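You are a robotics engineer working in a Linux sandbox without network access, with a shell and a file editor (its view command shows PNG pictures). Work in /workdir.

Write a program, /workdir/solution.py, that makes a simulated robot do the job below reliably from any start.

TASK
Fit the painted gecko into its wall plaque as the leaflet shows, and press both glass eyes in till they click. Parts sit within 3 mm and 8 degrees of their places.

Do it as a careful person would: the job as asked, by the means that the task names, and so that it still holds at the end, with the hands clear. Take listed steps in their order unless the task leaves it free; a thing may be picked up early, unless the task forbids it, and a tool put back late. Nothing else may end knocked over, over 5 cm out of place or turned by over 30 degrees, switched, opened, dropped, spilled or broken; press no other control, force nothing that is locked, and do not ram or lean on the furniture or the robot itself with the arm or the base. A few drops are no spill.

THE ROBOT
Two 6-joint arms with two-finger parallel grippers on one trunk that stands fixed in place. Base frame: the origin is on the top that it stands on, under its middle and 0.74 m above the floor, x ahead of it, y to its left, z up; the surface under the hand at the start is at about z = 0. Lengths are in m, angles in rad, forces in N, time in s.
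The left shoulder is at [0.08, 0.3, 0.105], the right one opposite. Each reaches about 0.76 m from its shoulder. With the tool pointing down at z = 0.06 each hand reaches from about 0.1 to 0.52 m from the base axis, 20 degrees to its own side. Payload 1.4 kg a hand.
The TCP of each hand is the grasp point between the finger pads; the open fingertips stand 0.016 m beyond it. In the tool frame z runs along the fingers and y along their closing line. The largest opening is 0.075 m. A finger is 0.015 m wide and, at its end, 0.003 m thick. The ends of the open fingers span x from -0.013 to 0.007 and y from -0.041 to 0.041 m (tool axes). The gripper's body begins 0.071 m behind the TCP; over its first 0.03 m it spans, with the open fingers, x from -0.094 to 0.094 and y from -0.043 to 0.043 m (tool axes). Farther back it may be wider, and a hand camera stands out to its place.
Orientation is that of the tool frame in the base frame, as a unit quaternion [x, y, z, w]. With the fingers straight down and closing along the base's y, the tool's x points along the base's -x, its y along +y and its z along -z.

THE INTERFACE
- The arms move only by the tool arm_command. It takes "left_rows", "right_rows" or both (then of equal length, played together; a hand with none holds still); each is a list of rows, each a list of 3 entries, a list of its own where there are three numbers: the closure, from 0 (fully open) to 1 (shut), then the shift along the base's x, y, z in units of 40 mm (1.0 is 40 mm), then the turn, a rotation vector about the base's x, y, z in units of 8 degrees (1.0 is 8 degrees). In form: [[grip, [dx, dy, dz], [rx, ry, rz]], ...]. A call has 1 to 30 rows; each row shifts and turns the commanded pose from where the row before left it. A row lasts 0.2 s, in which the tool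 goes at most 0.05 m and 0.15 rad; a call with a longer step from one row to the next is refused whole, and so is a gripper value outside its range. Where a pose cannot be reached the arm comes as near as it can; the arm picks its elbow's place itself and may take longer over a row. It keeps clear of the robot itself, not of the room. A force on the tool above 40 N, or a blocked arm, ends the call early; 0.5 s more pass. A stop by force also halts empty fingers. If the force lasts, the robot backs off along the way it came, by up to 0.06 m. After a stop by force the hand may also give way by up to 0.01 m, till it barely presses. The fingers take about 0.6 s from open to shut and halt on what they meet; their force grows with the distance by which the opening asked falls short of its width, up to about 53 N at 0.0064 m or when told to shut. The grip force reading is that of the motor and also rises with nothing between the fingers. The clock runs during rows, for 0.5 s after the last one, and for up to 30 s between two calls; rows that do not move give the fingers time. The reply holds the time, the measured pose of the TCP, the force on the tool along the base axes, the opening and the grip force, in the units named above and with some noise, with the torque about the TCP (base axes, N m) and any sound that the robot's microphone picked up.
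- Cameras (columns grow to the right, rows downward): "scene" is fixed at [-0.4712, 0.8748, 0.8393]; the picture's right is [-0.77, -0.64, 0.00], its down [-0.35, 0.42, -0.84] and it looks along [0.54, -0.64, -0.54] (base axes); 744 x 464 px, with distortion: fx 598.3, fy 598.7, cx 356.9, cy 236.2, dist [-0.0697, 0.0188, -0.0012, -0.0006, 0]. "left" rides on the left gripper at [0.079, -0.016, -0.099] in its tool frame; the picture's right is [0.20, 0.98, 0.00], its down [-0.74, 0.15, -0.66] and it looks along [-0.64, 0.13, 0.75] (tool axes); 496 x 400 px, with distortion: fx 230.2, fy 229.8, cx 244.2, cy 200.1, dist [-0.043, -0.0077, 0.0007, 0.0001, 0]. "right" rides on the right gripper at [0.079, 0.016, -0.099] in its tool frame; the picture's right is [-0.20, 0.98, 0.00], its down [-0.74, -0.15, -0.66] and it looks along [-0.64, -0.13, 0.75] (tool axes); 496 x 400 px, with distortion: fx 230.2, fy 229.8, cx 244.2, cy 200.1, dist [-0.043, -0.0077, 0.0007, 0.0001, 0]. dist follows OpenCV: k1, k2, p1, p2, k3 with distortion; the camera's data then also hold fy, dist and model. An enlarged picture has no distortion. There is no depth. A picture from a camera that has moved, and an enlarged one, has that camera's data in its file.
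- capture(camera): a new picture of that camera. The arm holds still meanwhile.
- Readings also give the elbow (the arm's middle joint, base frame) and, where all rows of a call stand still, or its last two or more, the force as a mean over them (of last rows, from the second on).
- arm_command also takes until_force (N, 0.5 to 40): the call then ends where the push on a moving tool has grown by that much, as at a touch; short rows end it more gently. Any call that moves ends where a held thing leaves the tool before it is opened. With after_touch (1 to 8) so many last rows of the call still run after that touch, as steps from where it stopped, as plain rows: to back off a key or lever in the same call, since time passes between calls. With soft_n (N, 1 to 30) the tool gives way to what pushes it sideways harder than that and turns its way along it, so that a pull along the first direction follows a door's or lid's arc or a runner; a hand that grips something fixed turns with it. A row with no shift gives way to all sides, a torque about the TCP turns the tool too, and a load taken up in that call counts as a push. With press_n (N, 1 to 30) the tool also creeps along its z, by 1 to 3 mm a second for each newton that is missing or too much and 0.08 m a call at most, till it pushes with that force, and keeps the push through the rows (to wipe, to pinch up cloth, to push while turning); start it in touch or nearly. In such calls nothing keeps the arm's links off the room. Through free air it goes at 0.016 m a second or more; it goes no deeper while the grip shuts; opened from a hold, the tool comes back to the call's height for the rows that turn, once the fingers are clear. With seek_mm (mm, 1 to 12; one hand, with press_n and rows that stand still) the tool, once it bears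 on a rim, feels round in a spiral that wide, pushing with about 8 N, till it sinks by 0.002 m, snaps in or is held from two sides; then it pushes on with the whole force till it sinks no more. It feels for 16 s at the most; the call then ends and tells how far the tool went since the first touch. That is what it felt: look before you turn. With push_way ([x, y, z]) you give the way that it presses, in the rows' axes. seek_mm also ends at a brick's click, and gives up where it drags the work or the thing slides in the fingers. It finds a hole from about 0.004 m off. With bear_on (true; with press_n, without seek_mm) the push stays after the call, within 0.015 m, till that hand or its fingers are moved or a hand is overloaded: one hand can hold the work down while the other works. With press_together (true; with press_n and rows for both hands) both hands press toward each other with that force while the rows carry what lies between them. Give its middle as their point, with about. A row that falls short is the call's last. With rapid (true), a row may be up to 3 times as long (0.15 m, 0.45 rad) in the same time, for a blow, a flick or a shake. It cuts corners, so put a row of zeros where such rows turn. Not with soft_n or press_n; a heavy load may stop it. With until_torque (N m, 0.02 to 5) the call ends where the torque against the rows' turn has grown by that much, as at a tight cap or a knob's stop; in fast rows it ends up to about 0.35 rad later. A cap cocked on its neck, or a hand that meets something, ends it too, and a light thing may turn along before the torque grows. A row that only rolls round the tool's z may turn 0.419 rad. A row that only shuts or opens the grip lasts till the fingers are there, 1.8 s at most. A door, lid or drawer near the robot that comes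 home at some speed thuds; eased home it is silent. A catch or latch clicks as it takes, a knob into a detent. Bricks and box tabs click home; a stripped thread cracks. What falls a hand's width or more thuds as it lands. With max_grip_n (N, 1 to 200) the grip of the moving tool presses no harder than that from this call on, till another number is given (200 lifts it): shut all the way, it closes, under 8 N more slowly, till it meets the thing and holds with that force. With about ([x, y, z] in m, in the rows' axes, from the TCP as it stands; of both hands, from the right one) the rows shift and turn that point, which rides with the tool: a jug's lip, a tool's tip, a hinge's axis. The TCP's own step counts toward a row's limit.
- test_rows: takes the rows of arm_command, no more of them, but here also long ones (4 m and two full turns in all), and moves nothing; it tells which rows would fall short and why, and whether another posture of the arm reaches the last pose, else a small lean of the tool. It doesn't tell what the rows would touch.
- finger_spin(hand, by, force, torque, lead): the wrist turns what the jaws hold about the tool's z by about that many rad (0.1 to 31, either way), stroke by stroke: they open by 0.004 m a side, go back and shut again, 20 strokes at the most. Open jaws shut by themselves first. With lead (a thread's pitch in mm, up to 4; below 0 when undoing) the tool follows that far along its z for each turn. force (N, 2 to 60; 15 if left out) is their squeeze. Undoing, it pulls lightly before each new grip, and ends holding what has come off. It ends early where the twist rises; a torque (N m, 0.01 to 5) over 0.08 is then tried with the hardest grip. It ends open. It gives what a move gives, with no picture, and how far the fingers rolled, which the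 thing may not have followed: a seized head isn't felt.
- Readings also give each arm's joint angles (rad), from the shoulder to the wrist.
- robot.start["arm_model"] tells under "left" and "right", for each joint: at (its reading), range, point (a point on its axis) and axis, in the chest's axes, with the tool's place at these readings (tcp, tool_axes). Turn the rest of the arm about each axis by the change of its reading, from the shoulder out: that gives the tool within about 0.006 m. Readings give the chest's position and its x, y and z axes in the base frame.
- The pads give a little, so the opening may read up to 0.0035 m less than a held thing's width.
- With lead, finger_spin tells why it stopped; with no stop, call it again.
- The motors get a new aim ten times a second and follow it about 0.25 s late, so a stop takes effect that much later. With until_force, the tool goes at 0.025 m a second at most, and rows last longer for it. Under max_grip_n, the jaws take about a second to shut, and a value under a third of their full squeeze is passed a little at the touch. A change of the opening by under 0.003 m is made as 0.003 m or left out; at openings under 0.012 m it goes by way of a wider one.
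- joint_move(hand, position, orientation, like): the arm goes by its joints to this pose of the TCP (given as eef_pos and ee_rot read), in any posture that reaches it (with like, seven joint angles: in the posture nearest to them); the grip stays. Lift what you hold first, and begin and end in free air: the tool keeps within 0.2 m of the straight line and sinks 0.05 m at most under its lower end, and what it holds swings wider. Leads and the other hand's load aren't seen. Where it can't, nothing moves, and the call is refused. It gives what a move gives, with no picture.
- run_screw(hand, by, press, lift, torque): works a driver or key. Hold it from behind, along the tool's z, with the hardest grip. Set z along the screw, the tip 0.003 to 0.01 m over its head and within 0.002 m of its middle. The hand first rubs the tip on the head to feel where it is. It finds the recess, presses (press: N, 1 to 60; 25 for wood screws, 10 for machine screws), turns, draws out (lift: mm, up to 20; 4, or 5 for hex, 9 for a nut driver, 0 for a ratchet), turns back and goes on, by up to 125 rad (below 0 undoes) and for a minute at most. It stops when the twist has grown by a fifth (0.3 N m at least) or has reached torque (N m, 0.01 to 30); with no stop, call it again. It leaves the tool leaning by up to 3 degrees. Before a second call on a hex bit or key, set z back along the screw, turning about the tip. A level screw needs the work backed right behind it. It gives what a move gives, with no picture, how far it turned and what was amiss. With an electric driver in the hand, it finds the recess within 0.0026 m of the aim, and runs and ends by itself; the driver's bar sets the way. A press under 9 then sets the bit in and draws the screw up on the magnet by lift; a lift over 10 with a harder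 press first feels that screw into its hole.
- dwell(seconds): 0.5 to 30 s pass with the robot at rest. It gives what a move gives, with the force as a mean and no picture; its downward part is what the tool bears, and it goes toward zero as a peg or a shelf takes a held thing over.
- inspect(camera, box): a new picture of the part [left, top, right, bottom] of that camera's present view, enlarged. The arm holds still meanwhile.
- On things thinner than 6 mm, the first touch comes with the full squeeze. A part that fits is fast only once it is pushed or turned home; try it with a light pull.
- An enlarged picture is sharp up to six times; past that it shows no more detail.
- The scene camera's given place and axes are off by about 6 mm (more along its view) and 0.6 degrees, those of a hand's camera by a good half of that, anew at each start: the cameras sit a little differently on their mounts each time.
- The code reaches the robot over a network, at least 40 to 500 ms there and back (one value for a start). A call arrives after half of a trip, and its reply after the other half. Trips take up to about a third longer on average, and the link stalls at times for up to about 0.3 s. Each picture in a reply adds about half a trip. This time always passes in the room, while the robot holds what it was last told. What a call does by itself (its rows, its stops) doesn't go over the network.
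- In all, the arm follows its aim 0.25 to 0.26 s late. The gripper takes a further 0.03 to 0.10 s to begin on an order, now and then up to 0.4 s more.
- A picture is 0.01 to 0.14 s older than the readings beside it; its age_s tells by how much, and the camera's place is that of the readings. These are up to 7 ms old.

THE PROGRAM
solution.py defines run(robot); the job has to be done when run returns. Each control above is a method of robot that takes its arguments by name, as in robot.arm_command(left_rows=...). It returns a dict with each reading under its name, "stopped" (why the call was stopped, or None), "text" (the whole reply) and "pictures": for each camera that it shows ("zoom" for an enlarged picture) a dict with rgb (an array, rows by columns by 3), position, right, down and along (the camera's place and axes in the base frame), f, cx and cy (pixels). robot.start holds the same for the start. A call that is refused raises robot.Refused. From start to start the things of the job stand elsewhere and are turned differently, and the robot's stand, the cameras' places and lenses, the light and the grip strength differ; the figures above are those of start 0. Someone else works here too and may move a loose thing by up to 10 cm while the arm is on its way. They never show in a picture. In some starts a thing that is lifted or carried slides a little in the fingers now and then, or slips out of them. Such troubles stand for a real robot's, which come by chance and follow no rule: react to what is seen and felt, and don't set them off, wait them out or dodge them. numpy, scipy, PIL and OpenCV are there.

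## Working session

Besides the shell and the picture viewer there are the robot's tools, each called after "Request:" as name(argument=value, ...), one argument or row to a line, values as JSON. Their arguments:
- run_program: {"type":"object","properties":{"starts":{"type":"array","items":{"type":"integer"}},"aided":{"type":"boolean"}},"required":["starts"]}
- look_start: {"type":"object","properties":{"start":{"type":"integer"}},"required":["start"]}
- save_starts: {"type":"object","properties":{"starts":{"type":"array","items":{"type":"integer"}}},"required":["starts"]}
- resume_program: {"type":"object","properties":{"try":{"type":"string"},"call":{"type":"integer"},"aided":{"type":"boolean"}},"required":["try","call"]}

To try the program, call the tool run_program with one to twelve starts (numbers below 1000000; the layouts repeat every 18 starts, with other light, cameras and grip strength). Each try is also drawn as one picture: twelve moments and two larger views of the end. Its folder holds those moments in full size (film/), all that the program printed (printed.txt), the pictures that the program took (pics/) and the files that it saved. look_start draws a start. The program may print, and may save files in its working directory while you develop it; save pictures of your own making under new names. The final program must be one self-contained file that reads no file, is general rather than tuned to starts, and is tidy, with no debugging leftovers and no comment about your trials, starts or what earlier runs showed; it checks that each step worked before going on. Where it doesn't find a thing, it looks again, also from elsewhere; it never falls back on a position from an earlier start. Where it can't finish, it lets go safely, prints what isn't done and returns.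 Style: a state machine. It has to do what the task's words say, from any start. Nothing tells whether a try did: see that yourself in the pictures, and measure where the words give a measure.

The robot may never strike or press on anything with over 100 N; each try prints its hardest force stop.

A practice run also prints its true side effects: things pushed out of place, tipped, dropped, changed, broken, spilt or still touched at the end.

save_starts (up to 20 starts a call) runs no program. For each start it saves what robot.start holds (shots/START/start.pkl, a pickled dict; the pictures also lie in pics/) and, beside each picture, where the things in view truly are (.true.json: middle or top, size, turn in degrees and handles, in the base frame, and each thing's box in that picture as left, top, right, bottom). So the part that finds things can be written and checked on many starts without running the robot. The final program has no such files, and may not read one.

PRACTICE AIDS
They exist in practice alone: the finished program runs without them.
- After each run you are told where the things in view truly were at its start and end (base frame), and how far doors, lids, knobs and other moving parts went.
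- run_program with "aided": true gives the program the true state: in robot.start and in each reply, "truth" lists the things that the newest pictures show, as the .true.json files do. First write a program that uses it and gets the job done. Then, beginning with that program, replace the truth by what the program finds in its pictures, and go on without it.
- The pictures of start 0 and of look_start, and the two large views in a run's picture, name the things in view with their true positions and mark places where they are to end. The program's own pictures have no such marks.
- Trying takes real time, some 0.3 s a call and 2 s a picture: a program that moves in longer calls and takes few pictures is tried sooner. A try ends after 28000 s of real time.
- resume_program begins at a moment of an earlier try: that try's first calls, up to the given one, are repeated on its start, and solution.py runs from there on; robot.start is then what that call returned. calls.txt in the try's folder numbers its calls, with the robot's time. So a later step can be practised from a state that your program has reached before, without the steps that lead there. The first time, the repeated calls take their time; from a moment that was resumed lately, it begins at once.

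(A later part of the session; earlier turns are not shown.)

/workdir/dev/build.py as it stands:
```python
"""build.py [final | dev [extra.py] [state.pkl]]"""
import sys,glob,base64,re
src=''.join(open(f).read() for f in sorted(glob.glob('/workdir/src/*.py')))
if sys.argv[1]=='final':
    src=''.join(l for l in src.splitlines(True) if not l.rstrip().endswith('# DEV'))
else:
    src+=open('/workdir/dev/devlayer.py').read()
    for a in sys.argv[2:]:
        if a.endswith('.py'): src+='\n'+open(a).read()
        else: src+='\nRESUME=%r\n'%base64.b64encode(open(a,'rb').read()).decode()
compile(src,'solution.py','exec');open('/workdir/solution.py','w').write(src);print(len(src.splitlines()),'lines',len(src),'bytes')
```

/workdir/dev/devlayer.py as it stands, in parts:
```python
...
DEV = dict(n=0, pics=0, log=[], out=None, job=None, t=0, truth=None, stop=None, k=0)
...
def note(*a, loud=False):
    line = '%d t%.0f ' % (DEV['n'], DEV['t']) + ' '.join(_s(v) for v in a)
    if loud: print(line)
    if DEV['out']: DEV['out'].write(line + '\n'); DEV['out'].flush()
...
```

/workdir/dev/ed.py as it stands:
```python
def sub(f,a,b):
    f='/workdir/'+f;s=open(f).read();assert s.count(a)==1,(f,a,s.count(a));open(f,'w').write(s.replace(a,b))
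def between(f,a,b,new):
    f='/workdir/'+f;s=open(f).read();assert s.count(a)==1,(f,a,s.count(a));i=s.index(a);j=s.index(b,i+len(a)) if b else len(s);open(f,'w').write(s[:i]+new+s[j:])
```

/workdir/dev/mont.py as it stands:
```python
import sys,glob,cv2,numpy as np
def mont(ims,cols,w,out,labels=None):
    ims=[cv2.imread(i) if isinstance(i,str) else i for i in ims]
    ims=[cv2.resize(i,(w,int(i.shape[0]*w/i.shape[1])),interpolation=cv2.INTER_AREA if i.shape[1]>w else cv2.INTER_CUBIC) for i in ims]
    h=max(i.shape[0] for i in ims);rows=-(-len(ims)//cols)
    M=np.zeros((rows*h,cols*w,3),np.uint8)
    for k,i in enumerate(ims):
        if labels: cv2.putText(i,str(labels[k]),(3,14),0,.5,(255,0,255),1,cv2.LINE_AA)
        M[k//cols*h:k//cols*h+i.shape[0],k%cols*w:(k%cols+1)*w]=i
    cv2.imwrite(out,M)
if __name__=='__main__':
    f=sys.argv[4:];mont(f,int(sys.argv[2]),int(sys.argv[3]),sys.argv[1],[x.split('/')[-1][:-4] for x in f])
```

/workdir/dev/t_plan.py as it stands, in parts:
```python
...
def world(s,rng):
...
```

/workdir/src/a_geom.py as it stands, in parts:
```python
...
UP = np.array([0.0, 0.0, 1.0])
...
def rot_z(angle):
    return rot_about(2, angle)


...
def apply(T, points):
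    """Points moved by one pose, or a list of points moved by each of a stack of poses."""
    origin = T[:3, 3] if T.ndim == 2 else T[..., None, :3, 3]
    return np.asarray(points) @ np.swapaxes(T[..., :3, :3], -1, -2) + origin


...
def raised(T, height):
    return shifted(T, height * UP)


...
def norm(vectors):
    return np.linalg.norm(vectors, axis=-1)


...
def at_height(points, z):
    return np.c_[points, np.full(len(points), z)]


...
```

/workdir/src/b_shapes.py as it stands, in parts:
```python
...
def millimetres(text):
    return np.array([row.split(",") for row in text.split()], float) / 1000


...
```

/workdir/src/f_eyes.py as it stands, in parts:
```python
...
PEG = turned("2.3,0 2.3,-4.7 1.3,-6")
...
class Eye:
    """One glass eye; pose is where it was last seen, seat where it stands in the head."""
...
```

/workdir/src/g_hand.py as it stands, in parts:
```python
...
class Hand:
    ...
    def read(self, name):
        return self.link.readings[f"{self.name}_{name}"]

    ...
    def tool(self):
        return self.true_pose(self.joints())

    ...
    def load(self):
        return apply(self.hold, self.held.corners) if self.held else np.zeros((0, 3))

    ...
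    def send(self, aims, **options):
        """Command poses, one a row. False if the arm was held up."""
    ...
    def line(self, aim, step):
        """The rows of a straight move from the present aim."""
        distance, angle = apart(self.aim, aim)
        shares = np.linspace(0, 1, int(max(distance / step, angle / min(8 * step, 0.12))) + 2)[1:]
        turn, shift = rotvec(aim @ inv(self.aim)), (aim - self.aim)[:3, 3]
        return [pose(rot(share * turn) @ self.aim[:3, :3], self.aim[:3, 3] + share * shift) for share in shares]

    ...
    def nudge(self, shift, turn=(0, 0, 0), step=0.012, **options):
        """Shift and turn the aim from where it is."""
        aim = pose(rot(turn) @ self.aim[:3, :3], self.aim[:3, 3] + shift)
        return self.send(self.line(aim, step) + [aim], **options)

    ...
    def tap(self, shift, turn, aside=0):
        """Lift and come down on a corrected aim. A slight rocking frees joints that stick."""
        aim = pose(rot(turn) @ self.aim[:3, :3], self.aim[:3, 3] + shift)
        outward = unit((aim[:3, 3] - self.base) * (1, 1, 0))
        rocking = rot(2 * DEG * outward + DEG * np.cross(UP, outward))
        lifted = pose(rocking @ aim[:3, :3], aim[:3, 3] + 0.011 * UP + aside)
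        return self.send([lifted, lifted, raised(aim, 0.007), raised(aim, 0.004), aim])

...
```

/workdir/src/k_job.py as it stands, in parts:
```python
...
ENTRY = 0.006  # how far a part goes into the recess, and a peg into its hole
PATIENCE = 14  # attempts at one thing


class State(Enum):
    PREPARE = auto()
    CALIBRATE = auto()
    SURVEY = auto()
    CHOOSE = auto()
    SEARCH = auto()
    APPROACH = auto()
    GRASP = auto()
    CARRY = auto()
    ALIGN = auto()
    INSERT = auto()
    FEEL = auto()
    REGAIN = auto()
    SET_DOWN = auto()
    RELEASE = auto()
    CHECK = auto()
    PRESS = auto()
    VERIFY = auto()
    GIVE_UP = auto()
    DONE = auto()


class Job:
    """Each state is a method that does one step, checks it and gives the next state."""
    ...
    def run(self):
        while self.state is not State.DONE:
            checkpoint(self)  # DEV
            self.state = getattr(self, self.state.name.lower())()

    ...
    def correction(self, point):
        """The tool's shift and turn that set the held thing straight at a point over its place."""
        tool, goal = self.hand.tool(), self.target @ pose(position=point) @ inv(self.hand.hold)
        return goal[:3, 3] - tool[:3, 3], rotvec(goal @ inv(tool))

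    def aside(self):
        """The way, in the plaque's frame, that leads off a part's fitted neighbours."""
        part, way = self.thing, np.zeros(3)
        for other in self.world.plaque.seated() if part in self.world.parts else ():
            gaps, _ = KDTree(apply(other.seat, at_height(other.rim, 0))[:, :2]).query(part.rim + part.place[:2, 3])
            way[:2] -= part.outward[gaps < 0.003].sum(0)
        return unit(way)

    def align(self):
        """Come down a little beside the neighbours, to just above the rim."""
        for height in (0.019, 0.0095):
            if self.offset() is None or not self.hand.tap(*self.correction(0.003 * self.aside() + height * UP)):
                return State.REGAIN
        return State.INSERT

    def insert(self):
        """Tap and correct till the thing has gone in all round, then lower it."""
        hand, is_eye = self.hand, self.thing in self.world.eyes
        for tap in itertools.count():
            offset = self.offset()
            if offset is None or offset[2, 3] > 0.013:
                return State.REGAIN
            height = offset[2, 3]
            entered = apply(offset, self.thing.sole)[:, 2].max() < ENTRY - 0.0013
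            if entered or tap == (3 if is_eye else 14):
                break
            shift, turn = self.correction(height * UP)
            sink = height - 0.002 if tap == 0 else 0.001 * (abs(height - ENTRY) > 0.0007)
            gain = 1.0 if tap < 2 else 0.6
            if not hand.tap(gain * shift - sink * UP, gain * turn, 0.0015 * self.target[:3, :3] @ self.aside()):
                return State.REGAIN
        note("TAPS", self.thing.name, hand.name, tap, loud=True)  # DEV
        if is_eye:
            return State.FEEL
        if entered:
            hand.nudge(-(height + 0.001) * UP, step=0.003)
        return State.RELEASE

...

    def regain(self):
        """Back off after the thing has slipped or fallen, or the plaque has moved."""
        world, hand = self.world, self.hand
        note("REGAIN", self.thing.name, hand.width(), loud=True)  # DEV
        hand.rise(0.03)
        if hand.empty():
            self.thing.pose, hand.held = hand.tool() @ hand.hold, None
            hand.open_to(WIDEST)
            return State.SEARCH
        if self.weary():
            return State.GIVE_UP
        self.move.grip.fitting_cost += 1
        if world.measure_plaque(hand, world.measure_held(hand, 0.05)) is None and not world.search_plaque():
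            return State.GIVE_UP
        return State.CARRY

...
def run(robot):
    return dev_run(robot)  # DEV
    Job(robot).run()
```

```bash
cd /workdir; cut -c1-175 runs/014_start1/log.txt | awk '$1>=390 && $1<=404' | head -50; python3 dev/mont.py v/a.png 3 496 runs/014_start1/dbg/0{08,09,10,11,12,13}_*.jpg; python3 - <<'EOF'
import pickle
for e in pickle.load(open('/workdir/runs/014_start1/log.pkl','rb')):
    if e['n'] in(393,395): print(e['reply']['text'][:900])
EOF
```

```text
390 t449   saw 007 eye [1.00 0.00]  [0.3331 0.1195 0.0452] yaw -168.6 tilt 0.5 [19 0 22]
390 t449 hold change [0.00 -0.12 -0.06 0.05 0.00 -0.00]
390 t449 offset [0.39 0.15 19.07 0.08 0.00 0.08] F [1.00 -2.50 2.50] lag [0.32 -0.22 -3.22]
392 t451   saw 008 eye [1.00 0.00]  [0.3343 0.1200 0.0360] yaw -168.5 tilt 0.5 [18 0 21]
392 t451 hold change [-0.00 0.10 0.03 -0.03 0.00 -0.00]
392 t451 offset [-0.90 -0.01 9.85 0.08 0.05 0.09] F [-0.1000 -0.6000 0.6000] lag [-0.56 -0.34 -3.48]
394 t453   saw 009 eye [1.00 0.00]  [0.3347 0.1184 0.0323] yaw -168.6 tilt 0.9 [18 0 21]
394 t453 hold change [0.00 -0.00 -0.00 -0.00 0.01 -0.00]
394 t453 offset [-0.85 1.64 6.19 0.53 0.44 0.03] F [-0.80 0.00 2.10] lag [-1.49 1.10 -5.13]
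396 t470   MISS 010 eye NONE 
396 t470 offset [2.26 6.70 2.76 10.75 8.99 3.62] F [4.70 -0.50 7.90] lag [0.0000 0.0000 0.0000]
396 t470 TRIAL 0 0 tap [1.12 -1.48 6.18] seek [-0.91 -7.03 2.71] t17 [4.70 -0.50 7.90] None [[-0.0009 -0.0017 -0.0017]] False
398 t472   MISS 011 eye NONE 
398 t472 offset [17.89 -7.04 7.71 6.01 4.86 1.92] F [2.90 -1.50 1.90] lag [0.0000 0.0000 0.0000]
398 t472 REFUSED row 1 steps farther than a row can; nothing moved
399 t472   MISS 012 eye NONE 
399 t472 offset [17.89 -7.04 7.71 6.01 4.86 1.92] F [2.90 -1.50 1.90] lag [0.0000 0.0000 0.0000]
399 t472 REFUSED row 1 steps farther than a row can; nothing moved
400 t472   MISS 013 eye NONE 
400 t472 offset [17.89 -7.04 7.71 6.01 4.86 1.92] F [2.90 -1.50 1.90] lag [0.0000 0.0000 0.0000]
400 t472 REFUSED row 1 steps farther than a row can; nothing moved
401 t472   MISS 014 eye NONE 
401 t472 offset [17.89 -7.04 7.71 6.01 4.86 1.92] F [2.90 -1.50 1.90] lag [0.0000 0.0000 0.0000]
403 t491   MISS 015 eye NONE 
403 t491 offset [20.18 -5.15 4.61 8.07 10.91 4.91] F [8.00 1.90 9.00] lag [0.0000 0.0000 0.0000]
403 t491 TRIAL 2 0 tap [-18.98 3.33 7.61] seek [-20.83 1.05 4.49] t19 [8.00 1.90 9.00] None [[-0.0015 -0.0006 -0.0023]] False
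time_s: 453.0
left_eef_pos: [0.327, 0.0991, 0.0508]
left_ee_rot: [-0.068, 0.891, 0.03, 0.448]
left_force: [-0.8, 0.0, 2.1]
left_ft_torque: [0.08, 0.04, -0.01]
left_width: 0.0115
left_finger_force: 60.6
left_joint angles: [0.93, -0.045, 0.0, 2.358, 0.26, 2.353, 0.843]
left_elbow: [0.0649, 0.2941, 0.369]
right_eef_pos: [0.1295, -0.613, 0.1468]
right_ee_rot: [0.604, 0.786, -0.09, 0.096]
right_force: [0.6, -0.6, 0.0]
right_ft_torque: [-0.03, -0.03, -0.01]
right_width: 0.075
right_finger_force: 0.0
right_joint angles: [-1.339, 0.112, 0.0, 1.607, 1.159, 1.59, -0.03]
right_elbow: [0.0711, -0.3481, 0.3668]
left joints allow a turn about the tool's z of: [3.142, -1.222]
chest position: [-0.0, -0.0002, 0.105]
chest axes: [[1.0, 0.0, 0.0], [0.0, 1.0, 0.0], [0.0, 0.0, 1.0]]
time_s: 470.4
left_eef_pos: [0.3218, 0.0948, 0.0465]
left_ee_rot: [-0.134, 0.847, -0.031, 0.514]
left_force: [4.7, -0.5, 7.9]
left_mean force: [0.56, -0.77, 7.46]
left_ft_torque: [-0.1, -0.18, -0.01]
left_width: 0.0115
left_finger_force: 59.7
left_joint angles: [0.997, -0.089, 0.0, 2.536, -0.019, 2.473, 0.953]
left_elbow: [0.0582, 0.303, 0.3679]
right_eef_pos: [0.1296, -0.613, 0.1469]
right_ee_rot: [0.604, 0.786, -0.09, 0.096]
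right_force: [0.3, -0.1, -0.8]
right_mean force: [0.04, -0.44, -0.17]
right_ft_torque: [0.0, -0.03, 0.01]
right_width: 0.075
right_finger_force: 0.1
right_joint angles: [-1.339, 0.112, 0.0, 1.607, 1.159, 1.59, -0.03]
right_elbow: [0.0711, -0.3481, 0.3668]
left joints allow a turn about the tool's z of: [3.316, -1.047]
the left tool went since the first touch: [-0.0009, -0.0017, -0.0017]
chest position: [-0.0, -0.0002, 0.105]
chest axes: [[1.0, 0.0, 0.0001], [0.0, 1
```

View /workdir/v/a.png

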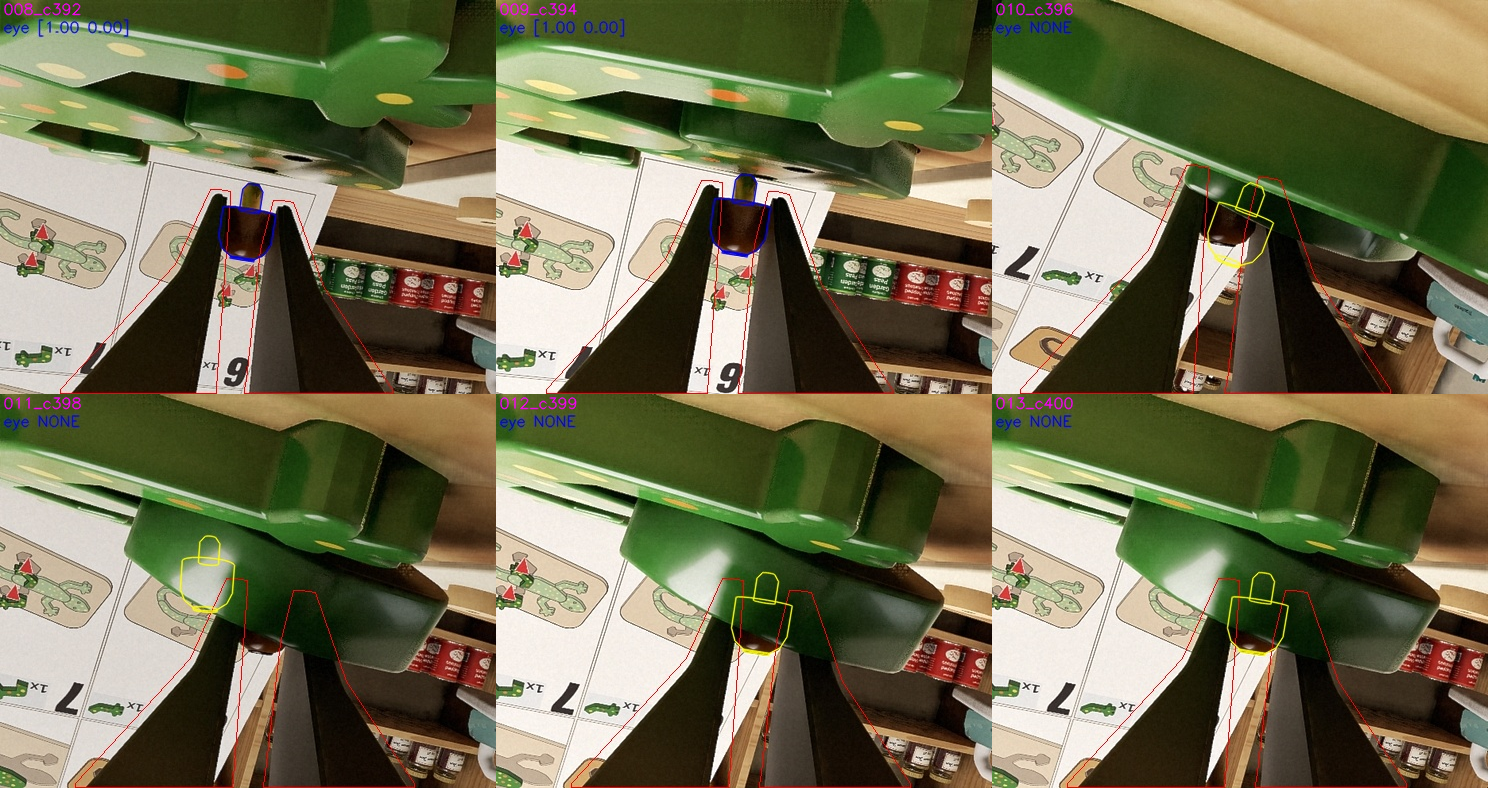

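```bash
cd /workdir; cat > /tmp/e13.py <<'EOF'
import sys; sys.path.insert(0,'/workdir/dev')
from ed import *
J='src/k_job.py'
sub(J,"    FEEL = auto()\n","    PEG = auto()\n")
sub(J,"PATIENCE = 14  # attempts at one thing\n",'''PATIENCE = 14  # attempts at one thing
PROBES = millimetres("""
    -0.5,0 -2,0 1.3,0 -0.8,1.4 -0.8,-1.4 1,1.4 1,-1.4 -3.5,0 3,0 -2.5,1.4 -2.5,-1.4""")  # along the view, and across
''')
between(J,"        return State.INSERT\n","    def regain(self):",'''        return State.PEG if self.thing in self.world.eyes else State.INSERT

    def insert(self):
        """Tap and correct till a part has gone in all round, then lower it."""
        hand = self.hand
        for tap in range(14):
            offset = self.offset()
            if offset is None or offset[2, 3] > 0.013:
                return State.REGAIN
            height = offset[2, 3]
            if apply(offset, self.thing.sole)[:, 2].max() < ENTRY - 0.0013:
                hand.nudge(-(height + 0.001) * UP, step=0.003)
                break
            shift, turn = self.correction(height * UP)
            sink = height - 0.002 if tap == 0 else 0.001 * (abs(height - ENTRY) > 0.0007)
            gain = 1.0 if tap < 2 else 0.6
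            if not hand.tap(gain * shift - sink * UP, gain * turn, 0.0015 * self.target[:3, :3] @ self.aside()):
                return State.REGAIN
        note("TAPS", self.thing.name, hand.name, tap, loud=True)  # DEV
        return State.RELEASE

    def hover(self, point):
        """Tap in free air till the held thing rests at a point over its place."""
        for _ in range(4):
            offset = self.offset()
            if offset is None or norm((offset[:3, 3] - point) * (1, 1, 0.4)) < 0.0006:
                return offset is not None
            shift, turn = self.correction(point)
            if not self.hand.tap(0.8 * shift, 0.6 * turn):
                return False
        return True

    def height(self):
        return (self.hand.tool() @ self.hand.hold - self.target)[2, 3]

    def peg(self):
        """Lower an eye's peg into its socket; if it lands on the rim, try the spots round about."""
        hand = self.hand
        sight = (self.target - hand.tool() @ hand.mount)[:3, 3]
        spots = at_height(PROBES, 0.009) @ rot_z(np.arctan2(sight[1], sight[0])).T
        for spot, following in zip(spots, np.roll(spots, -1, 0)):
            if not self.hover(spot @ self.target[:3, :3]):
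                break
            above = hand.aim
            at = (hand.tool() @ hand.hold - self.target)[:3, 3]  # DEV
            hand.nudge((0.003 - self.height()) * UP, step=0.002)
            if self.height() < ENTRY - 0.0006:
                hand.nudge(-0.003 * UP, step=0.002)
            note("PEG", hand.name, spot[:2] * 1e3, "at", at * 1e3, "to", (hand.tool() @ hand.hold - self.target)[:3, 3] * 1e3, loud=True)  # DEV
            if self.height() < ENTRY - 0.0016:
                return State.RELEASE
            hand.tap((above - hand.aim)[:3, 3] + following - spot, np.zeros(3))
        return State.REGAIN

''')
H='src/g_hand.py'
sub(H,"        return self.send([lifted, lifted, raised(aim, 0.007), raised(aim, 0.004), aim])","        return self.send(self.line(lifted, 0.04) + [lifted, raised(aim, 0.007), raised(aim, 0.004), aim])")
EOF
python3 /tmp/e13.py
cat > dev/x_seek.py <<'EOF'
Eye.propped=False
def experiment(job):
    real=Job.peg
    def trial(self):
        hand=self.hand
        sight = (self.target - hand.tool() @ hand.mount)[:3, 3];R=rot_z(np.arctan2(sight[1], sight[0]))
        P=millimetres("0,0 -1,0 -2,0 -3,0 1,0 2,0 -1,1 -1,2 -1,-1 -1,-2 0,0 0,0")
        spots=at_height(P,.009)@R.T
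        for spot, following in zip(spots, np.roll(spots, -1, 0)):
            n=DEV['n']
            if not self.hover(spot @ self.target[:3, :3]): return State.REGAIN
            above=hand.aim;f=lambda:R.T@(hand.tool() @ hand.hold - self.target)[:3, 3]*1e3;at=f()
            hand.nudge((0.003 - self.height()) * UP, step=0.002)
            note('TRIAL',DEV['n']-n,'at',at,'to',f(),hand.read('force'),loud=True)
            if hand.link.clicked: return State.RELEASE
            hand.nudge(.006*UP,step=.002)
            hand.tap((above - hand.aim)[:3, 3] + following - spot, np.zeros(3))
        return real(self)
    Job.peg=trial
    DEV['stop']=lambda job: DEV['n']>900
    job.run()
EOF
sed -i 's/State.FEEL/State.PEG/' src/k_job.py; python3 dev/build.py dev dev/x_seek.py runs/012_start1/state/0370_CHOOSE.pkl; grep -n "def rot_z\|def at_height" -A4 src/a_geom.py
```

```text
2446 lines 340161 bytes
56:def rot_z(angle):
57-    return rot_about(2, angle)
58-
59-
60-def rotvec(T):
--
127:def at_height(points, z):
128-    return np.c_[points, np.full(len(points), z)]
129-
130-
131-def grid(*axes):
```

Request:
resume_program(
  try="012_start1",
  call=370,
  aided=true,
)

```text
start 1: the program ran to its end; ended at 728 s after 276 calls; force stops 0; side effects: none; picture: runs/015_start1/film.png
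truly, at the start (base frame, m): gecko plaque middle [0.32, 0.0, 0.008], turned -90.0 degrees; gecko body middle [0.305, 0.388, 0.018], turned 85.0 degrees; gecko head middle [0.175, -0.194, 0.016], turned -43.0 degrees; thick tail piece middle [0.174, -0.418, 0.008], turned -8.0 degrees; curled tail piece middle [0.162, 0.198, 0.014], turned 155.0 degrees; right front leg middle [0.358, -0.377, 0.018], turned -157.0 degrees; left front leg middle [0.335, 0.254, 0.018], turned -105.0 degrees; right hind leg middle [0.2, 0.305, 0.018], turned -136.0 degrees; left hind leg middle [0.303, -0.256, 0.018], turned -60.0 degrees; glass eye middle [0.41, 0.275, 0.021], turned -90.0 degrees; glass eye middle [0.189, 0.43, 0.006], turned -39.0 degrees; left gecko board middle [0.31, 0.295, 0.009], turned -90.0 degrees; right gecko board middle [0.31, -0.295, 0.005], turned -90.0 degrees; gecko leaflet middle [0.572, -0.023, 0.133], turned -91.0 degrees
truly, at the end (base frame, m): gecko plaque middle [0.32, 0.0, 0.008], turned -90.0 degrees; gecko body middle [0.318, 0.03, 0.018], turned -90.0 degrees; gecko head middle [0.327, 0.11, 0.018], turned -90.0 degrees; thick tail piece middle [0.323, -0.066, 0.018], turned -90.0 degrees; curled tail piece middle [0.284, -0.098, 0.018], turned -90.0 degrees; right front leg middle [0.366, 0.067, 0.018], turned -90.0 degrees; left front leg middle [0.278, 0.087, 0.018], turned -90.0 degrees; right hind leg middle [0.368, -0.011, 0.018], turned -90.0 degrees; left hind leg middle [0.279, -0.02, 0.018], turned -90.0 degrees; glass eye middle [0.318, 0.11, 0.029], turned -116.0 degrees; glass eye middle [0.339, 0.11, 0.029], turned -170.0 degrees; left gecko board middle [0.31, 0.295, 0.009], turned -90.0 degrees; right gecko board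 middle [0.31, -0.295, 0.005], turned -90.0 degrees
378 t435 ground [1.11 -0.02 2.20] [-2.10 0.60 5.30]
395 t455 TRIAL 8 at [0.24 -0.42 8.23] to [0.36 0.50 3.58] [-0.50 -0.40 1.20]
399 t460 TRIAL 2 at [-0.83 0.36 9.65] to [-0.30 0.97 3.34] [0.00 0.10 1.80]
405 t467 TRIAL 4 at [-1.97 -0.30 9.27] to [-0.63 -1.46 6.38] [-0.60 0.70 2.50]
409 t472 TRIAL 2 at [-3.29 -0.23 9.27] to [-1.98 -1.65 6.11] [-0.40 -0.20 3.10]
413 t476 TRIAL 2 at [1.12 -0.11 9.52] to [2.65 -1.87 6.38] [0.10 0.60 2.60]
417 t481 TRIAL 2 at [1.93 -0.19 9.39] to [3.93 -1.41 6.23] [-0.60 -0.30 1.10]
425 t490 TRIAL 6 at [-0.84 0.77 9.27] to [-1.07 0.88 3.41] [-0.20 -1.10 0.40]
433 t498 TRIAL 6 at [-1.40 2.00 8.50] to [-1.51 1.89 3.54] [-0.6000 -0.3000 0.6000]
437 t503 TRIAL 2 at [-0.76 -1.11 8.80] to [0.15 -2.66 6.21] [-0.70 -0.60 2.10]
448 t514 TRIAL 9 at [-1.94 -2.08 8.59] to [-1.05 -3.10 6.31] [0.20 -0.20 1.60]
452 t519 TRIAL 2 at [-0.39 -0.05 9.33] to [0.79 -1.55 6.17] [-0.40 0.60 2.00]
460 t528 TRIAL 6 at [0.26 0.46 9.14] to [0.19 1.22 3.51] [0.40 -1.60 1.20]
465 t534 PEG left [-0.48 -0.15] at [-0.40 0.08 10.23] to [0.11 0.40 3.20]
479 t552 HEARD [heard: snap]
479 t552 pressed 16 [0.15 -0.38 -3.51] [0.10 4.60 12.50] True
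518 t594 TRIAL 9 at [0.81 -0.35 8.77] to [0.61 -0.14 3.67] [-0.40 -0.50 0.90]
524 t601 TRIAL 4 at [-0.61 -0.38 9.11] to [-0.35 -1.21 5.08] [0.10 0.60 1.40]
530 t608 TRIAL 4 at [-2.08 0.16 10.17] to [-2.21 0.06 5.36] [0.60 -0.60 2.90]
536 t614 TRIAL 4 at [-3.04 -0.18 8.46] to [-2.89 -0.25 5.54] [0.50 -0.30 2.70]
540 t619 TRIAL 2 at [0.56 0.05 8.04] to [0.80 0.06 4.03] [0.30 -0.90 1.60]
548 t628 TRIAL 6 at [2.12 -0.01 8.11] to [3.04 -0.65 5.30] [0.80 -0.90 1.70]
552 t632 TRIAL 2 at [-0.62 0.62 8.85] to [0.35 0.74 3.35] [-0.70 -0.40 1.40]
562 t643 TRIAL 8 at [-0.81 1.59 8.80] to [-1.06 0.98 3.91] [-0.20 0.50 0.80]
573 t655 TRIAL 9 at [-1.11 0.04 8.72] to [-0.93 -0.40 5.65] [0.70 -1.00 3.70]
584 t667 TRIAL 9 at [-0.83 -1.60 8.53] to [-0.52 -2.11 6.04] [0.40 -1.00 2.10]
594 t677 TRIAL 8 at [0.09 -0.32 9.87] to [0.46 0.44 4.04] [0.00 -0.60 1.40]
600 t684 TRIAL 4 at [0.07 -0.57 9.20] to [0.16 0.65 2.77] [-0.10 -1.30 0.80]
612 t697 PEG left [-0.24 -0.44] at [-0.93 0.31 8.67] to [-0.63 0.12 1.17]
626 t712 HEARD [heard: snap]
626 t712 pressed 16 [-0.22 -0.59 -4.25] [1.40 2.30 15.00] True
The gecko is in its plaque and both eyes are pressed home.
646 t728 end: calls 646 pics 91 real 390 attempts [1 1 2 2 1 1 1 2 3 2]
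```

```bash
cd /workdir; ls; ls src dev bak runs | head -120; wc -l src/*.py; mkdir -p bak/02; cp -r src dev bak/02/
```

```text
bak
dev
pics
runs
shots
solution.py
src
start0
v
bak:
01

dev:
G.pkl
an1.pkl
an1.py
an2.py
an3.py
an4.py
an5.py
an6.py
an7.py
an8.py
ba.pkl
base0.py
build.py
crop.py
devlayer.py
ed.py
exp1.py
exp2.py
exp3.py
exp4.py
fing1.py
fing2.py
gen_model.py
grasps.py
kin0.py
lay.py
lib.py
load.py
mk1.py
mk2.py
mk3.py
mk4.py
mk5.py
mk6.py
model.pkl
mont.py
q.py
recess.pkl
self.pkl
t.py
t_eye.py
t_eye2.py
t_eyemodel.py
t_held.py
t_mount.py
t_names.py
t_parts.py
t_plan.py
t_table.py
views.pkl
x_cap.py
x_eyes.py
x_seek.py
x_self.py
x_stop.py
x_tap.py

runs:
002_start1
003_start8
004_start13
004_start2
005_start12
005_start4
006_start13
007_start1
007_start6
008_start1
008_start4
009_start1
010_start1
010_start6
011_start1
011_start6
012_start1
012_start2
013_start1
014_start1
015_start1

src:
a_geom.py
b_shapes.py
c_view.py
d_parts.py
e_table.py
f_eyes.py
g_hand.py
h_room.py
i_plan.py
j_world.py
k_job.py
   171 src/a_geom.py
   132 src/b_shapes.py
   184 src/c_view.py
   167 src/d_parts.py
   145 src/e_table.py
   134 src/f_eyes.py
   367 src/g_hand.py
    99 src/h_room.py
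   195 src/i_plan.py
   319 src/j_world.py
   421 src/k_job.py
  2334 total
```

```bash
cd /workdir; cat src/k_job.py
```

```text
# --------------------------------------------------------------------------------------
# The job
# --------------------------------------------------------------------------------------

ENTRY = 0.006  # how far a part goes into the recess, and a peg into its hole
PATIENCE = 14  # attempts at one thing
PROBES = millimetres("""
    -0.5,0 -2,0 1.3,0 -0.8,1.4 -0.8,-1.4 1,1.4 1,-1.4 -3.5,0 3,0 -2.5,1.4 -2.5,-1.4""")  # along the view, and across


class State(Enum):
    PREPARE = auto()
    CALIBRATE = auto()
    SURVEY = auto()
    CHOOSE = auto()
    SEARCH = auto()
    APPROACH = auto()
    GRASP = auto()
    CARRY = auto()
    ALIGN = auto()
    INSERT = auto()
    PEG = auto()
    REGAIN = auto()
    SET_DOWN = auto()
    RELEASE = auto()
    CHECK = auto()
    PRESS = auto()
    VERIFY = auto()
    GIVE_UP = auto()
    DONE = auto()


class Job:
    """Each state is a method that does one step, checks it and gives the next state."""

    def __init__(self, robot):
        self.world = World(Link(robot))
        self.state = State.PREPARE
        self.thing, self.hand, self.move = None, None, None
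        self.clearing = False  # whether the thing is only being taken out of another's way
        self.place = None  # where the thing is to go, in the plaque's frame
        self.target = None  # that place as the last picture showed it
        self.attempts = Counter()

    def run(self):
        while self.state is not State.DONE:
            checkpoint(self)  # DEV
            self.state = getattr(self, self.state.name.lower())()

    def weary(self):
        """Count an attempt at the thing, and tell whether it is one too many."""
        self.attempts[self.thing] += 1
        return self.attempts[self.thing] > PATIENCE

    def planner(self):
        world, thing = self.world, self.thing
        if self.clearing:
            seats = np.zeros((0, 4, 4))
        elif thing in world.eyes:
            seats = world.head.pose @ pose(position=world.free_sockets())[:, None] @ yaws(36)
        else:
            seats = world.plaque.pose @ thing.place
        return Planner(world, thing, seats.reshape(-1, 4, 4))

    # Getting to know the table

    def prepare(self):
        """Measure the cameras' mounts, move the arms out of the view and find the plaque."""
        world = self.world
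        world.overviews.append(world.scene.look())
        for hand in world.hands:
            hand.find_mount()
            hand.sweep([hand.joints_for(hand.parking)])
        world.overviews.append(world.scene.look())
        world.find_furniture()
        return State.CALIBRATE if world.search_plaque() else State.GIVE_UP

    def calibrate(self):
        """Look at the plaque from many sides to learn where the hands truly are."""
        world = self.world
        first = world.plaque.pose
        world.calibration = Calibration(world.hands, first)
        for hand in world.hands[::-1]:
            tools = spread_out(hand, Terrain(world).viewpoints(hand, first[:3, 3], 0.25, 0.035), 6)
            for tool in sorted(tools, key=lambda tool: hand.side * hand.joints_for(tool)[5]):
                if world.travel(hand, tool):
                    view = hand.look()
                    world.overviews.append(view)
                    fit = world.find_plaque(view)
                    show(view, world.plaque, fit)  # DEV
                    if fit:
                        world.calibration.add(view, fit.M)
                        world.place_plaque(world.calibration.plaque)
        world.scene.pose = world.plaque.pose @ inv(first) @ world.scene.pose
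        world.find_furniture()
        return State.SURVEY

    def survey(self):
        """Find the parts and the eyes, each hand on its own side."""
        world = self.world
        for hand in world.hands:
            for x, y in LOOKING_PLACES[:2]:
                for _ in world.visit(np.array([x, y * hand.side, 0]), 1, 0.27, [hand]):
                    world.overviews.append(world.scan(hand))
        world.find_furniture()
        for thing in world.things():
            if thing.pose is None:
                world.search(thing)
        report(world)  # DEV
        return State.CHOOSE

    def choose(self):
        """Take the next thing in the leaflet's order, or first one that lies in its way."""
        world = self.world
        parts = [part for part in world.parts if part.seat is None]
        eyes = sorted((eye for eye in world.eyes if not eye.home),
                      key=lambda eye: (eye.seat is None, eye.pose is None or eye.standing()))
        if not parts + eyes:
            return State.VERIFY
        obstacles = [thing for thing in (parts + eyes)[1:] if parts and world.in_the_way(thing)]
        self.thing, self.clearing = (obstacles + parts + eyes)[0], bool(obstacles)
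        if self.weary():
            return State.GIVE_UP
        if self.thing.pose is None:
            return State.SEARCH
        return State.APPROACH if self.thing.seat is None else State.PRESS

    def search(self):
        return State.CHOOSE if self.world.search(self.thing) else State.GIVE_UP

    # Taking a thing

    def approach(self):
        """Plan, go near and look; plan anew until the hand is where the plan wants it."""
        world, looks, self.hand = self.world, 0, None
        for _ in range(40):
            move = self.move = self.planner().plan()
            note("plan", self.thing.name, move and describe(move))  # DEV
            if move is None or looks > 4:
                break
            hover = shifted(move.pick, HOVER * UP + 0.025 * move.pick[:3, 0] * (1, 1, 0))
            if move.hand.leeway(hover) < 0.03:
                hover = raised(move.pick, HOVER)
            if self.hand is move.hand and np.less(apart(move.hand.tool(), hover), (0.02, 0.1 + 0.05 * looks)).all():
                return State.GRASP
            move.hand.opening = WIDEST
            if world.travel(move.hand, hover, [move.pick]):
                self.hand, looks = move.hand, looks + 1
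                if not world.measure(self.hand, self.thing):
                    break
        return State.SEARCH

    def grasp(self):
        """Look once more from close by, come down and shut the fingers."""
        world, thing, hand, move = self.world, self.thing, self.hand, self.move
        hand.opening = min(move.grip.width + 2 * move.gap, WIDEST)
        before = thing.pose
        arrived = hand.move(raised(move.pick, 0.02))
        if not world.measure(hand, thing):
            note("second look failed")  # DEV
        pick = thing.pose @ inv(before) @ move.pick
        note("correction", untwist(inv(move.pick) @ pick) * MM)  # DEV
        if apart(pick, move.pick)[0] > 0.008 or apart(pick, move.pick)[1] > 0.2:
            hand.rise()
            return State.CHOOSE
        short = 0.01 if thing in world.eyes and not thing.standing() else 0
        if arrived:
            hand.settle(raised(pick, 0.02), 0.0012)
            arrived = hand.nudge((short - 0.02) * UP, step=0.006) and hand.settle(raised(pick, short), 0.0012, 3) < 0.005
        if arrived and short:  # a lying eye is so low that the fingertips feel for the ground under it
            hand.press(3, rows=8)
            note("ground", (hand.tool() - pick)[:3, 3] * 1e3, hand.read("force"), loud=True)  # DEV
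            pick = raised(pick, hand.tool()[2, 3] - pick[2, 3] + 0.001)
        note("at pick", (hand.tool() - pick)[:3, 3] * 1e3, untwist(inv(pick) @ hand.tool()) * MM)  # DEV
        if arrived:
            miss = untwist(inv(hand.tool()) @ pick) * (1, 0, 1, 0, 1, 0)  # the pads take out the rest
            hand.hold = twist(miss) @ inv(move.grip.tool)
            hand.open_to(0)
            note("width", hand.width(), move.grip.width)  # DEV
            if -0.0055 < hand.width() - move.grip.width < 0.003:
                hand.held, hand.link.clicked = thing, False
                hand.rise()
                world.measure_held(hand, 0.02)
                return State.CARRY
            hand.open_to(max(hand.width(), move.grip.width) + 2 * move.gap)
        world.setbacks.append((hand, pick, 2))
        hand.rise()
        return State.CHOOSE

    def carry(self):
        """Bring the thing over its place or, if this grip cannot fit it, over a free spot."""
        hand = self.hand
        for _ in range(8):
            if hand.empty():
                return State.REGAIN
            grip = Grip(inv(hand.hold), self.move.grip.width, 0, self.move.grip.fitting_cost)
            move = self.move = self.planner().onward(hand, grip)
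            note("onward", describe(move))  # DEV
            if not np.isfinite(move.cost):
                break
            tool = move.goal @ grip.tool
            if self.world.travel(hand, raised(tool, 0.04), [tool]):
                self.place, self.target = inv(self.world.plaque.pose) @ move.goal, None
                return State.ALIGN if move.final else State.SET_DOWN
        self.move.goal, self.move.final = hand.tool() @ hand.hold, False
        return State.SET_DOWN

    # Fitting it

    def offset(self):
        """The held thing's pose in the frame of its place, from one picture. None if either has strayed."""
        world, hand = self.world, self.hand
        if hand.empty():
            return None
        view = world.measure_held(hand, 0.03, self.move.goal)
        if self.target is None or unit(view.pose[:3, 3] - self.target[:3, 3])[2] > 0.25:  # not too flat a view
            plaque = world.measure_plaque(hand, view)
            if plaque is None:
                return None
            self.target = plaque @ self.place
        offset = inv(self.target) @ self.thing.pose
        note("offset", untwist(offset) * MM, "F", hand.read("force"), "lag", (hand.aim - hand.reading())[:3, 3] * 1e3)  # DEV
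        slipped = apart(inv(hand.hold), self.move.grip.tool)[1] > 8 * DEG
        return None if slipped or apart(self.target, self.move.goal)[0] > 0.012 else offset

    def correction(self, point):
        """The tool's shift and turn that set the held thing straight at a point over its place."""
        tool, goal = self.hand.tool(), self.target @ pose(position=point) @ inv(self.hand.hold)
        return goal[:3, 3] - tool[:3, 3], rotvec(goal @ inv(tool))

    def aside(self):
        """The way, in the plaque's frame, that leads off a part's fitted neighbours."""
        part, way = self.thing, np.zeros(3)
        for other in self.world.plaque.seated() if part in self.world.parts else ():
            gaps, _ = KDTree(apply(other.seat, at_height(other.rim, 0))[:, :2]).query(part.rim + part.place[:2, 3])
            way[:2] -= part.outward[gaps < 0.003].sum(0)
        return unit(way)

    def align(self):
        """Come down a little beside the neighbours, to just above the rim."""
        for height in (0.019, 0.0095):
            if self.offset() is None or not self.hand.tap(*self.correction(0.003 * self.aside() + height * UP)):
                return State.REGAIN
        return State.PEG if self.thing in self.world.eyes else State.INSERT

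    def insert(self):
        """Tap and correct till a part has gone in all round, then lower it."""
        hand = self.hand
        for tap in range(14):
            offset = self.offset()
            if offset is None or offset[2, 3] > 0.013:
                return State.REGAIN
            height = offset[2, 3]
            if apply(offset, self.thing.sole)[:, 2].max() < ENTRY - 0.0013:
                hand.nudge(-(height + 0.001) * UP, step=0.003)
                break
            shift, turn = self.correction(height * UP)
            sink = height - 0.002 if tap == 0 else 0.001 * (abs(height - ENTRY) > 0.0007)
            gain = 1.0 if tap < 2 else 0.6
            if not hand.tap(gain * shift - sink * UP, gain * turn, 0.0015 * self.target[:3, :3] @ self.aside()):
                return State.REGAIN
        note("TAPS", self.thing.name, hand.name, tap, loud=True)  # DEV
        return State.RELEASE

    def hover(self, point):
        """Tap in free air till the held thing rests at a point over its place."""
        for _ in range(4):
            offset = self.offset()
            if offset is None or norm((offset[:3, 3] - point) * (1, 1, 0.4)) < 0.0006:
                return offset is not None
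            shift, turn = self.correction(point)
            if not self.hand.tap(0.8 * shift, 0.6 * turn):
                return False
        return True

    def height(self):
        return (self.hand.tool() @ self.hand.hold - self.target)[2, 3]

    def peg(self):
        """Lower an eye's peg into its socket; if it lands on the rim, try the spots round about."""
        hand = self.hand
        sight = (self.target - hand.tool() @ hand.mount)[:3, 3]
        spots = at_height(PROBES, 0.009) @ rot_z(np.arctan2(sight[1], sight[0])).T
        for spot, following in zip(spots, np.roll(spots, -1, 0)):
            if not self.hover(spot @ self.target[:3, :3]):
                break
            above = hand.aim
            at = (hand.tool() @ hand.hold - self.target)[:3, 3]  # DEV
            hand.nudge((0.003 - self.height()) * UP, step=0.002)
            if self.height() < ENTRY - 0.0006:
                hand.nudge(-0.003 * UP, step=0.002)
            note("PEG", hand.name, spot[:2] * 1e3, "at", at * 1e3, "to", (hand.tool() @ hand.hold - self.target)[:3, 3] * 1e3, loud=True)  # DEV
            if self.height() < ENTRY - 0.0016:
                return State.RELEASE
            hand.tap((above - hand.aim)[:3, 3] + following - spot, np.zeros(3))
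        return State.REGAIN

    def regain(self):
        """Back off after the thing has slipped or fallen, or the plaque has moved."""
        world, hand = self.world, self.hand
        note("REGAIN", self.thing.name, hand.width(), loud=True)  # DEV
        hand.rise(0.03)
        if hand.empty():
            self.thing.pose, hand.held = hand.tool() @ hand.hold, None
            hand.open_to(WIDEST)
            return State.SEARCH
        if self.weary():
            return State.GIVE_UP
        self.move.grip.fitting_cost += 1
        if world.measure_plaque(hand, world.measure_held(hand, 0.05)) is None and not world.search_plaque():
            return State.GIVE_UP
        return State.CARRY

    def lower(self, hand):
        """Bring what a hand holds straight down onto what is under it."""
        terrain = Terrain(self.world, without=hand.held)
        points = np.r_[hand.load(), finger_points(hand.width()), HOUSING]
        landing = raised(hand.tool(), -terrain.headroom(terrain.exact, hand.tool(), points) - 0.0015)
        if hand.nudge(landing[:3, 3] - hand.tool()[:3, 3], step=0.006):
            hand.settle(landing, 0.002, 2)

    def set_down(self):
        if self.hand.empty():
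            return State.REGAIN
        self.world.measure_held(self.hand, 0.02)
        self.hand.nudge(np.zeros(3), rotvec(self.move.goal @ inv(self.thing.pose)))
        self.lower(self.hand)
        return State.RELEASE

    def let_go(self, hand):
        hand.held.pose, hand.held = hand.tool() @ hand.hold, None
        hand.open_to(hand.width() + 0.009)
        hand.nudge(-0.012 * hand.tool()[:3, 2], step=0.006)
        hand.rise(0.035)
        hand.open_to(WIDEST)

    def release(self):
        world, thing = self.world, self.thing
        self.let_go(self.hand)
        if thing in world.eyes:
            thing.sightings, thing.propped = [], False
            if self.move.final:
                world.seat_eye(thing, (inv(world.head.seat) @ self.place)[:3, 3])
                thing.home = self.hand.link.clicked
        return State.CHECK

    def check(self):
        """See where the thing has come to rest."""
        world = self.world
        found = world.check(self.thing, self.hand) if self.move.final else world.measure(self.hand, self.thing)
        if self.thing.seat is not None:
            world.setbacks = []
        return State.CHOOSE if found or self.hand.link.clicked else State.SEARCH

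    def press(self):
        """Push a seated eye home with the shut fingertips."""
        world, eye = self.world, self.thing
        hand, tool = self.planner().pressing()
        hand.opening = 0
        if not world.travel(hand, raised(tool, 0.02), [tool]):
            return State.CHOOSE
        tool = inv(world.plaque.pose) @ tool
        for height in (0.008, 0.003):
            plaque = world.measure_plaque(hand, world.look(hand, apply(eye.pose, eye.corners), 0.045))
            if plaque is None or apart(plaque @ tool, hand.tool())[0] > 0.03:
                hand.rise()
                return State.CHOOSE if world.search_plaque() else State.GIVE_UP
            note("press offset", (hand.tool() - plaque @ tool)[:3, 3] * 1e3)  # DEV
            hand.nudge((raised(plaque @ tool, height) - hand.tool())[:3, 3], step=0.004)
        before = hand.tool()  # DEV
        hand.nudge(-0.005 * UP, step=0.002)
        note("touch", (hand.tool() - before)[:3, 3] * 1e3, hand.read("force"))  # DEV
        hand.link.clicked = False
        for force in (8, 16, 24, 30):
            hand.press(force)
            note("pressed", force, (hand.tool() - before)[:3, 3] * 1e3, hand.read("force"), hand.link.clicked, loud=hand.link.clicked or force == 30)  # DEV
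            if hand.link.clicked:
                break
        hand.rise()
        hand.open_to(WIDEST)
        if not hand.link.clicked and not world.check(eye, hand):
            return State.SEARCH
        eye.home = hand.link.clicked or eye.seat[2, 3] < HALF + 0.0007
        return State.CHOOSE

    # Ending

    def verify(self):
        """Measure every part once more, then take the hands away."""
        world = self.world
        hand = next(world.visit(world.plaque.pose[:3, 3], 1, 0.22), self.hand)
        for part in world.parts:
            hand = world.check(part, hand)
            if hand is None:
                self.thing = part
                return State.SEARCH
        if any(part.seat is None for part in world.parts):
            return State.CHOOSE
        for hand in world.hands:
            world.park(hand)
        print("The gecko is in its plaque and both eyes are pressed home.")
        return State.DONE

    def give_up(self):
        world = self.world
        for hand in world.hands:
            if hand.held:
                self.lower(hand)
                self.let_go(hand)
            world.park(hand)
        undone = [part.name for part in world.parts if part.seat is None]
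        undone += [eye.name for eye in world.eyes if not eye.home]
        print("Stopped. Not fitted:", ", ".join(undone))
        return State.DONE


def run(robot):
    return dev_run(robot)  # DEV
    Job(robot).run()
```

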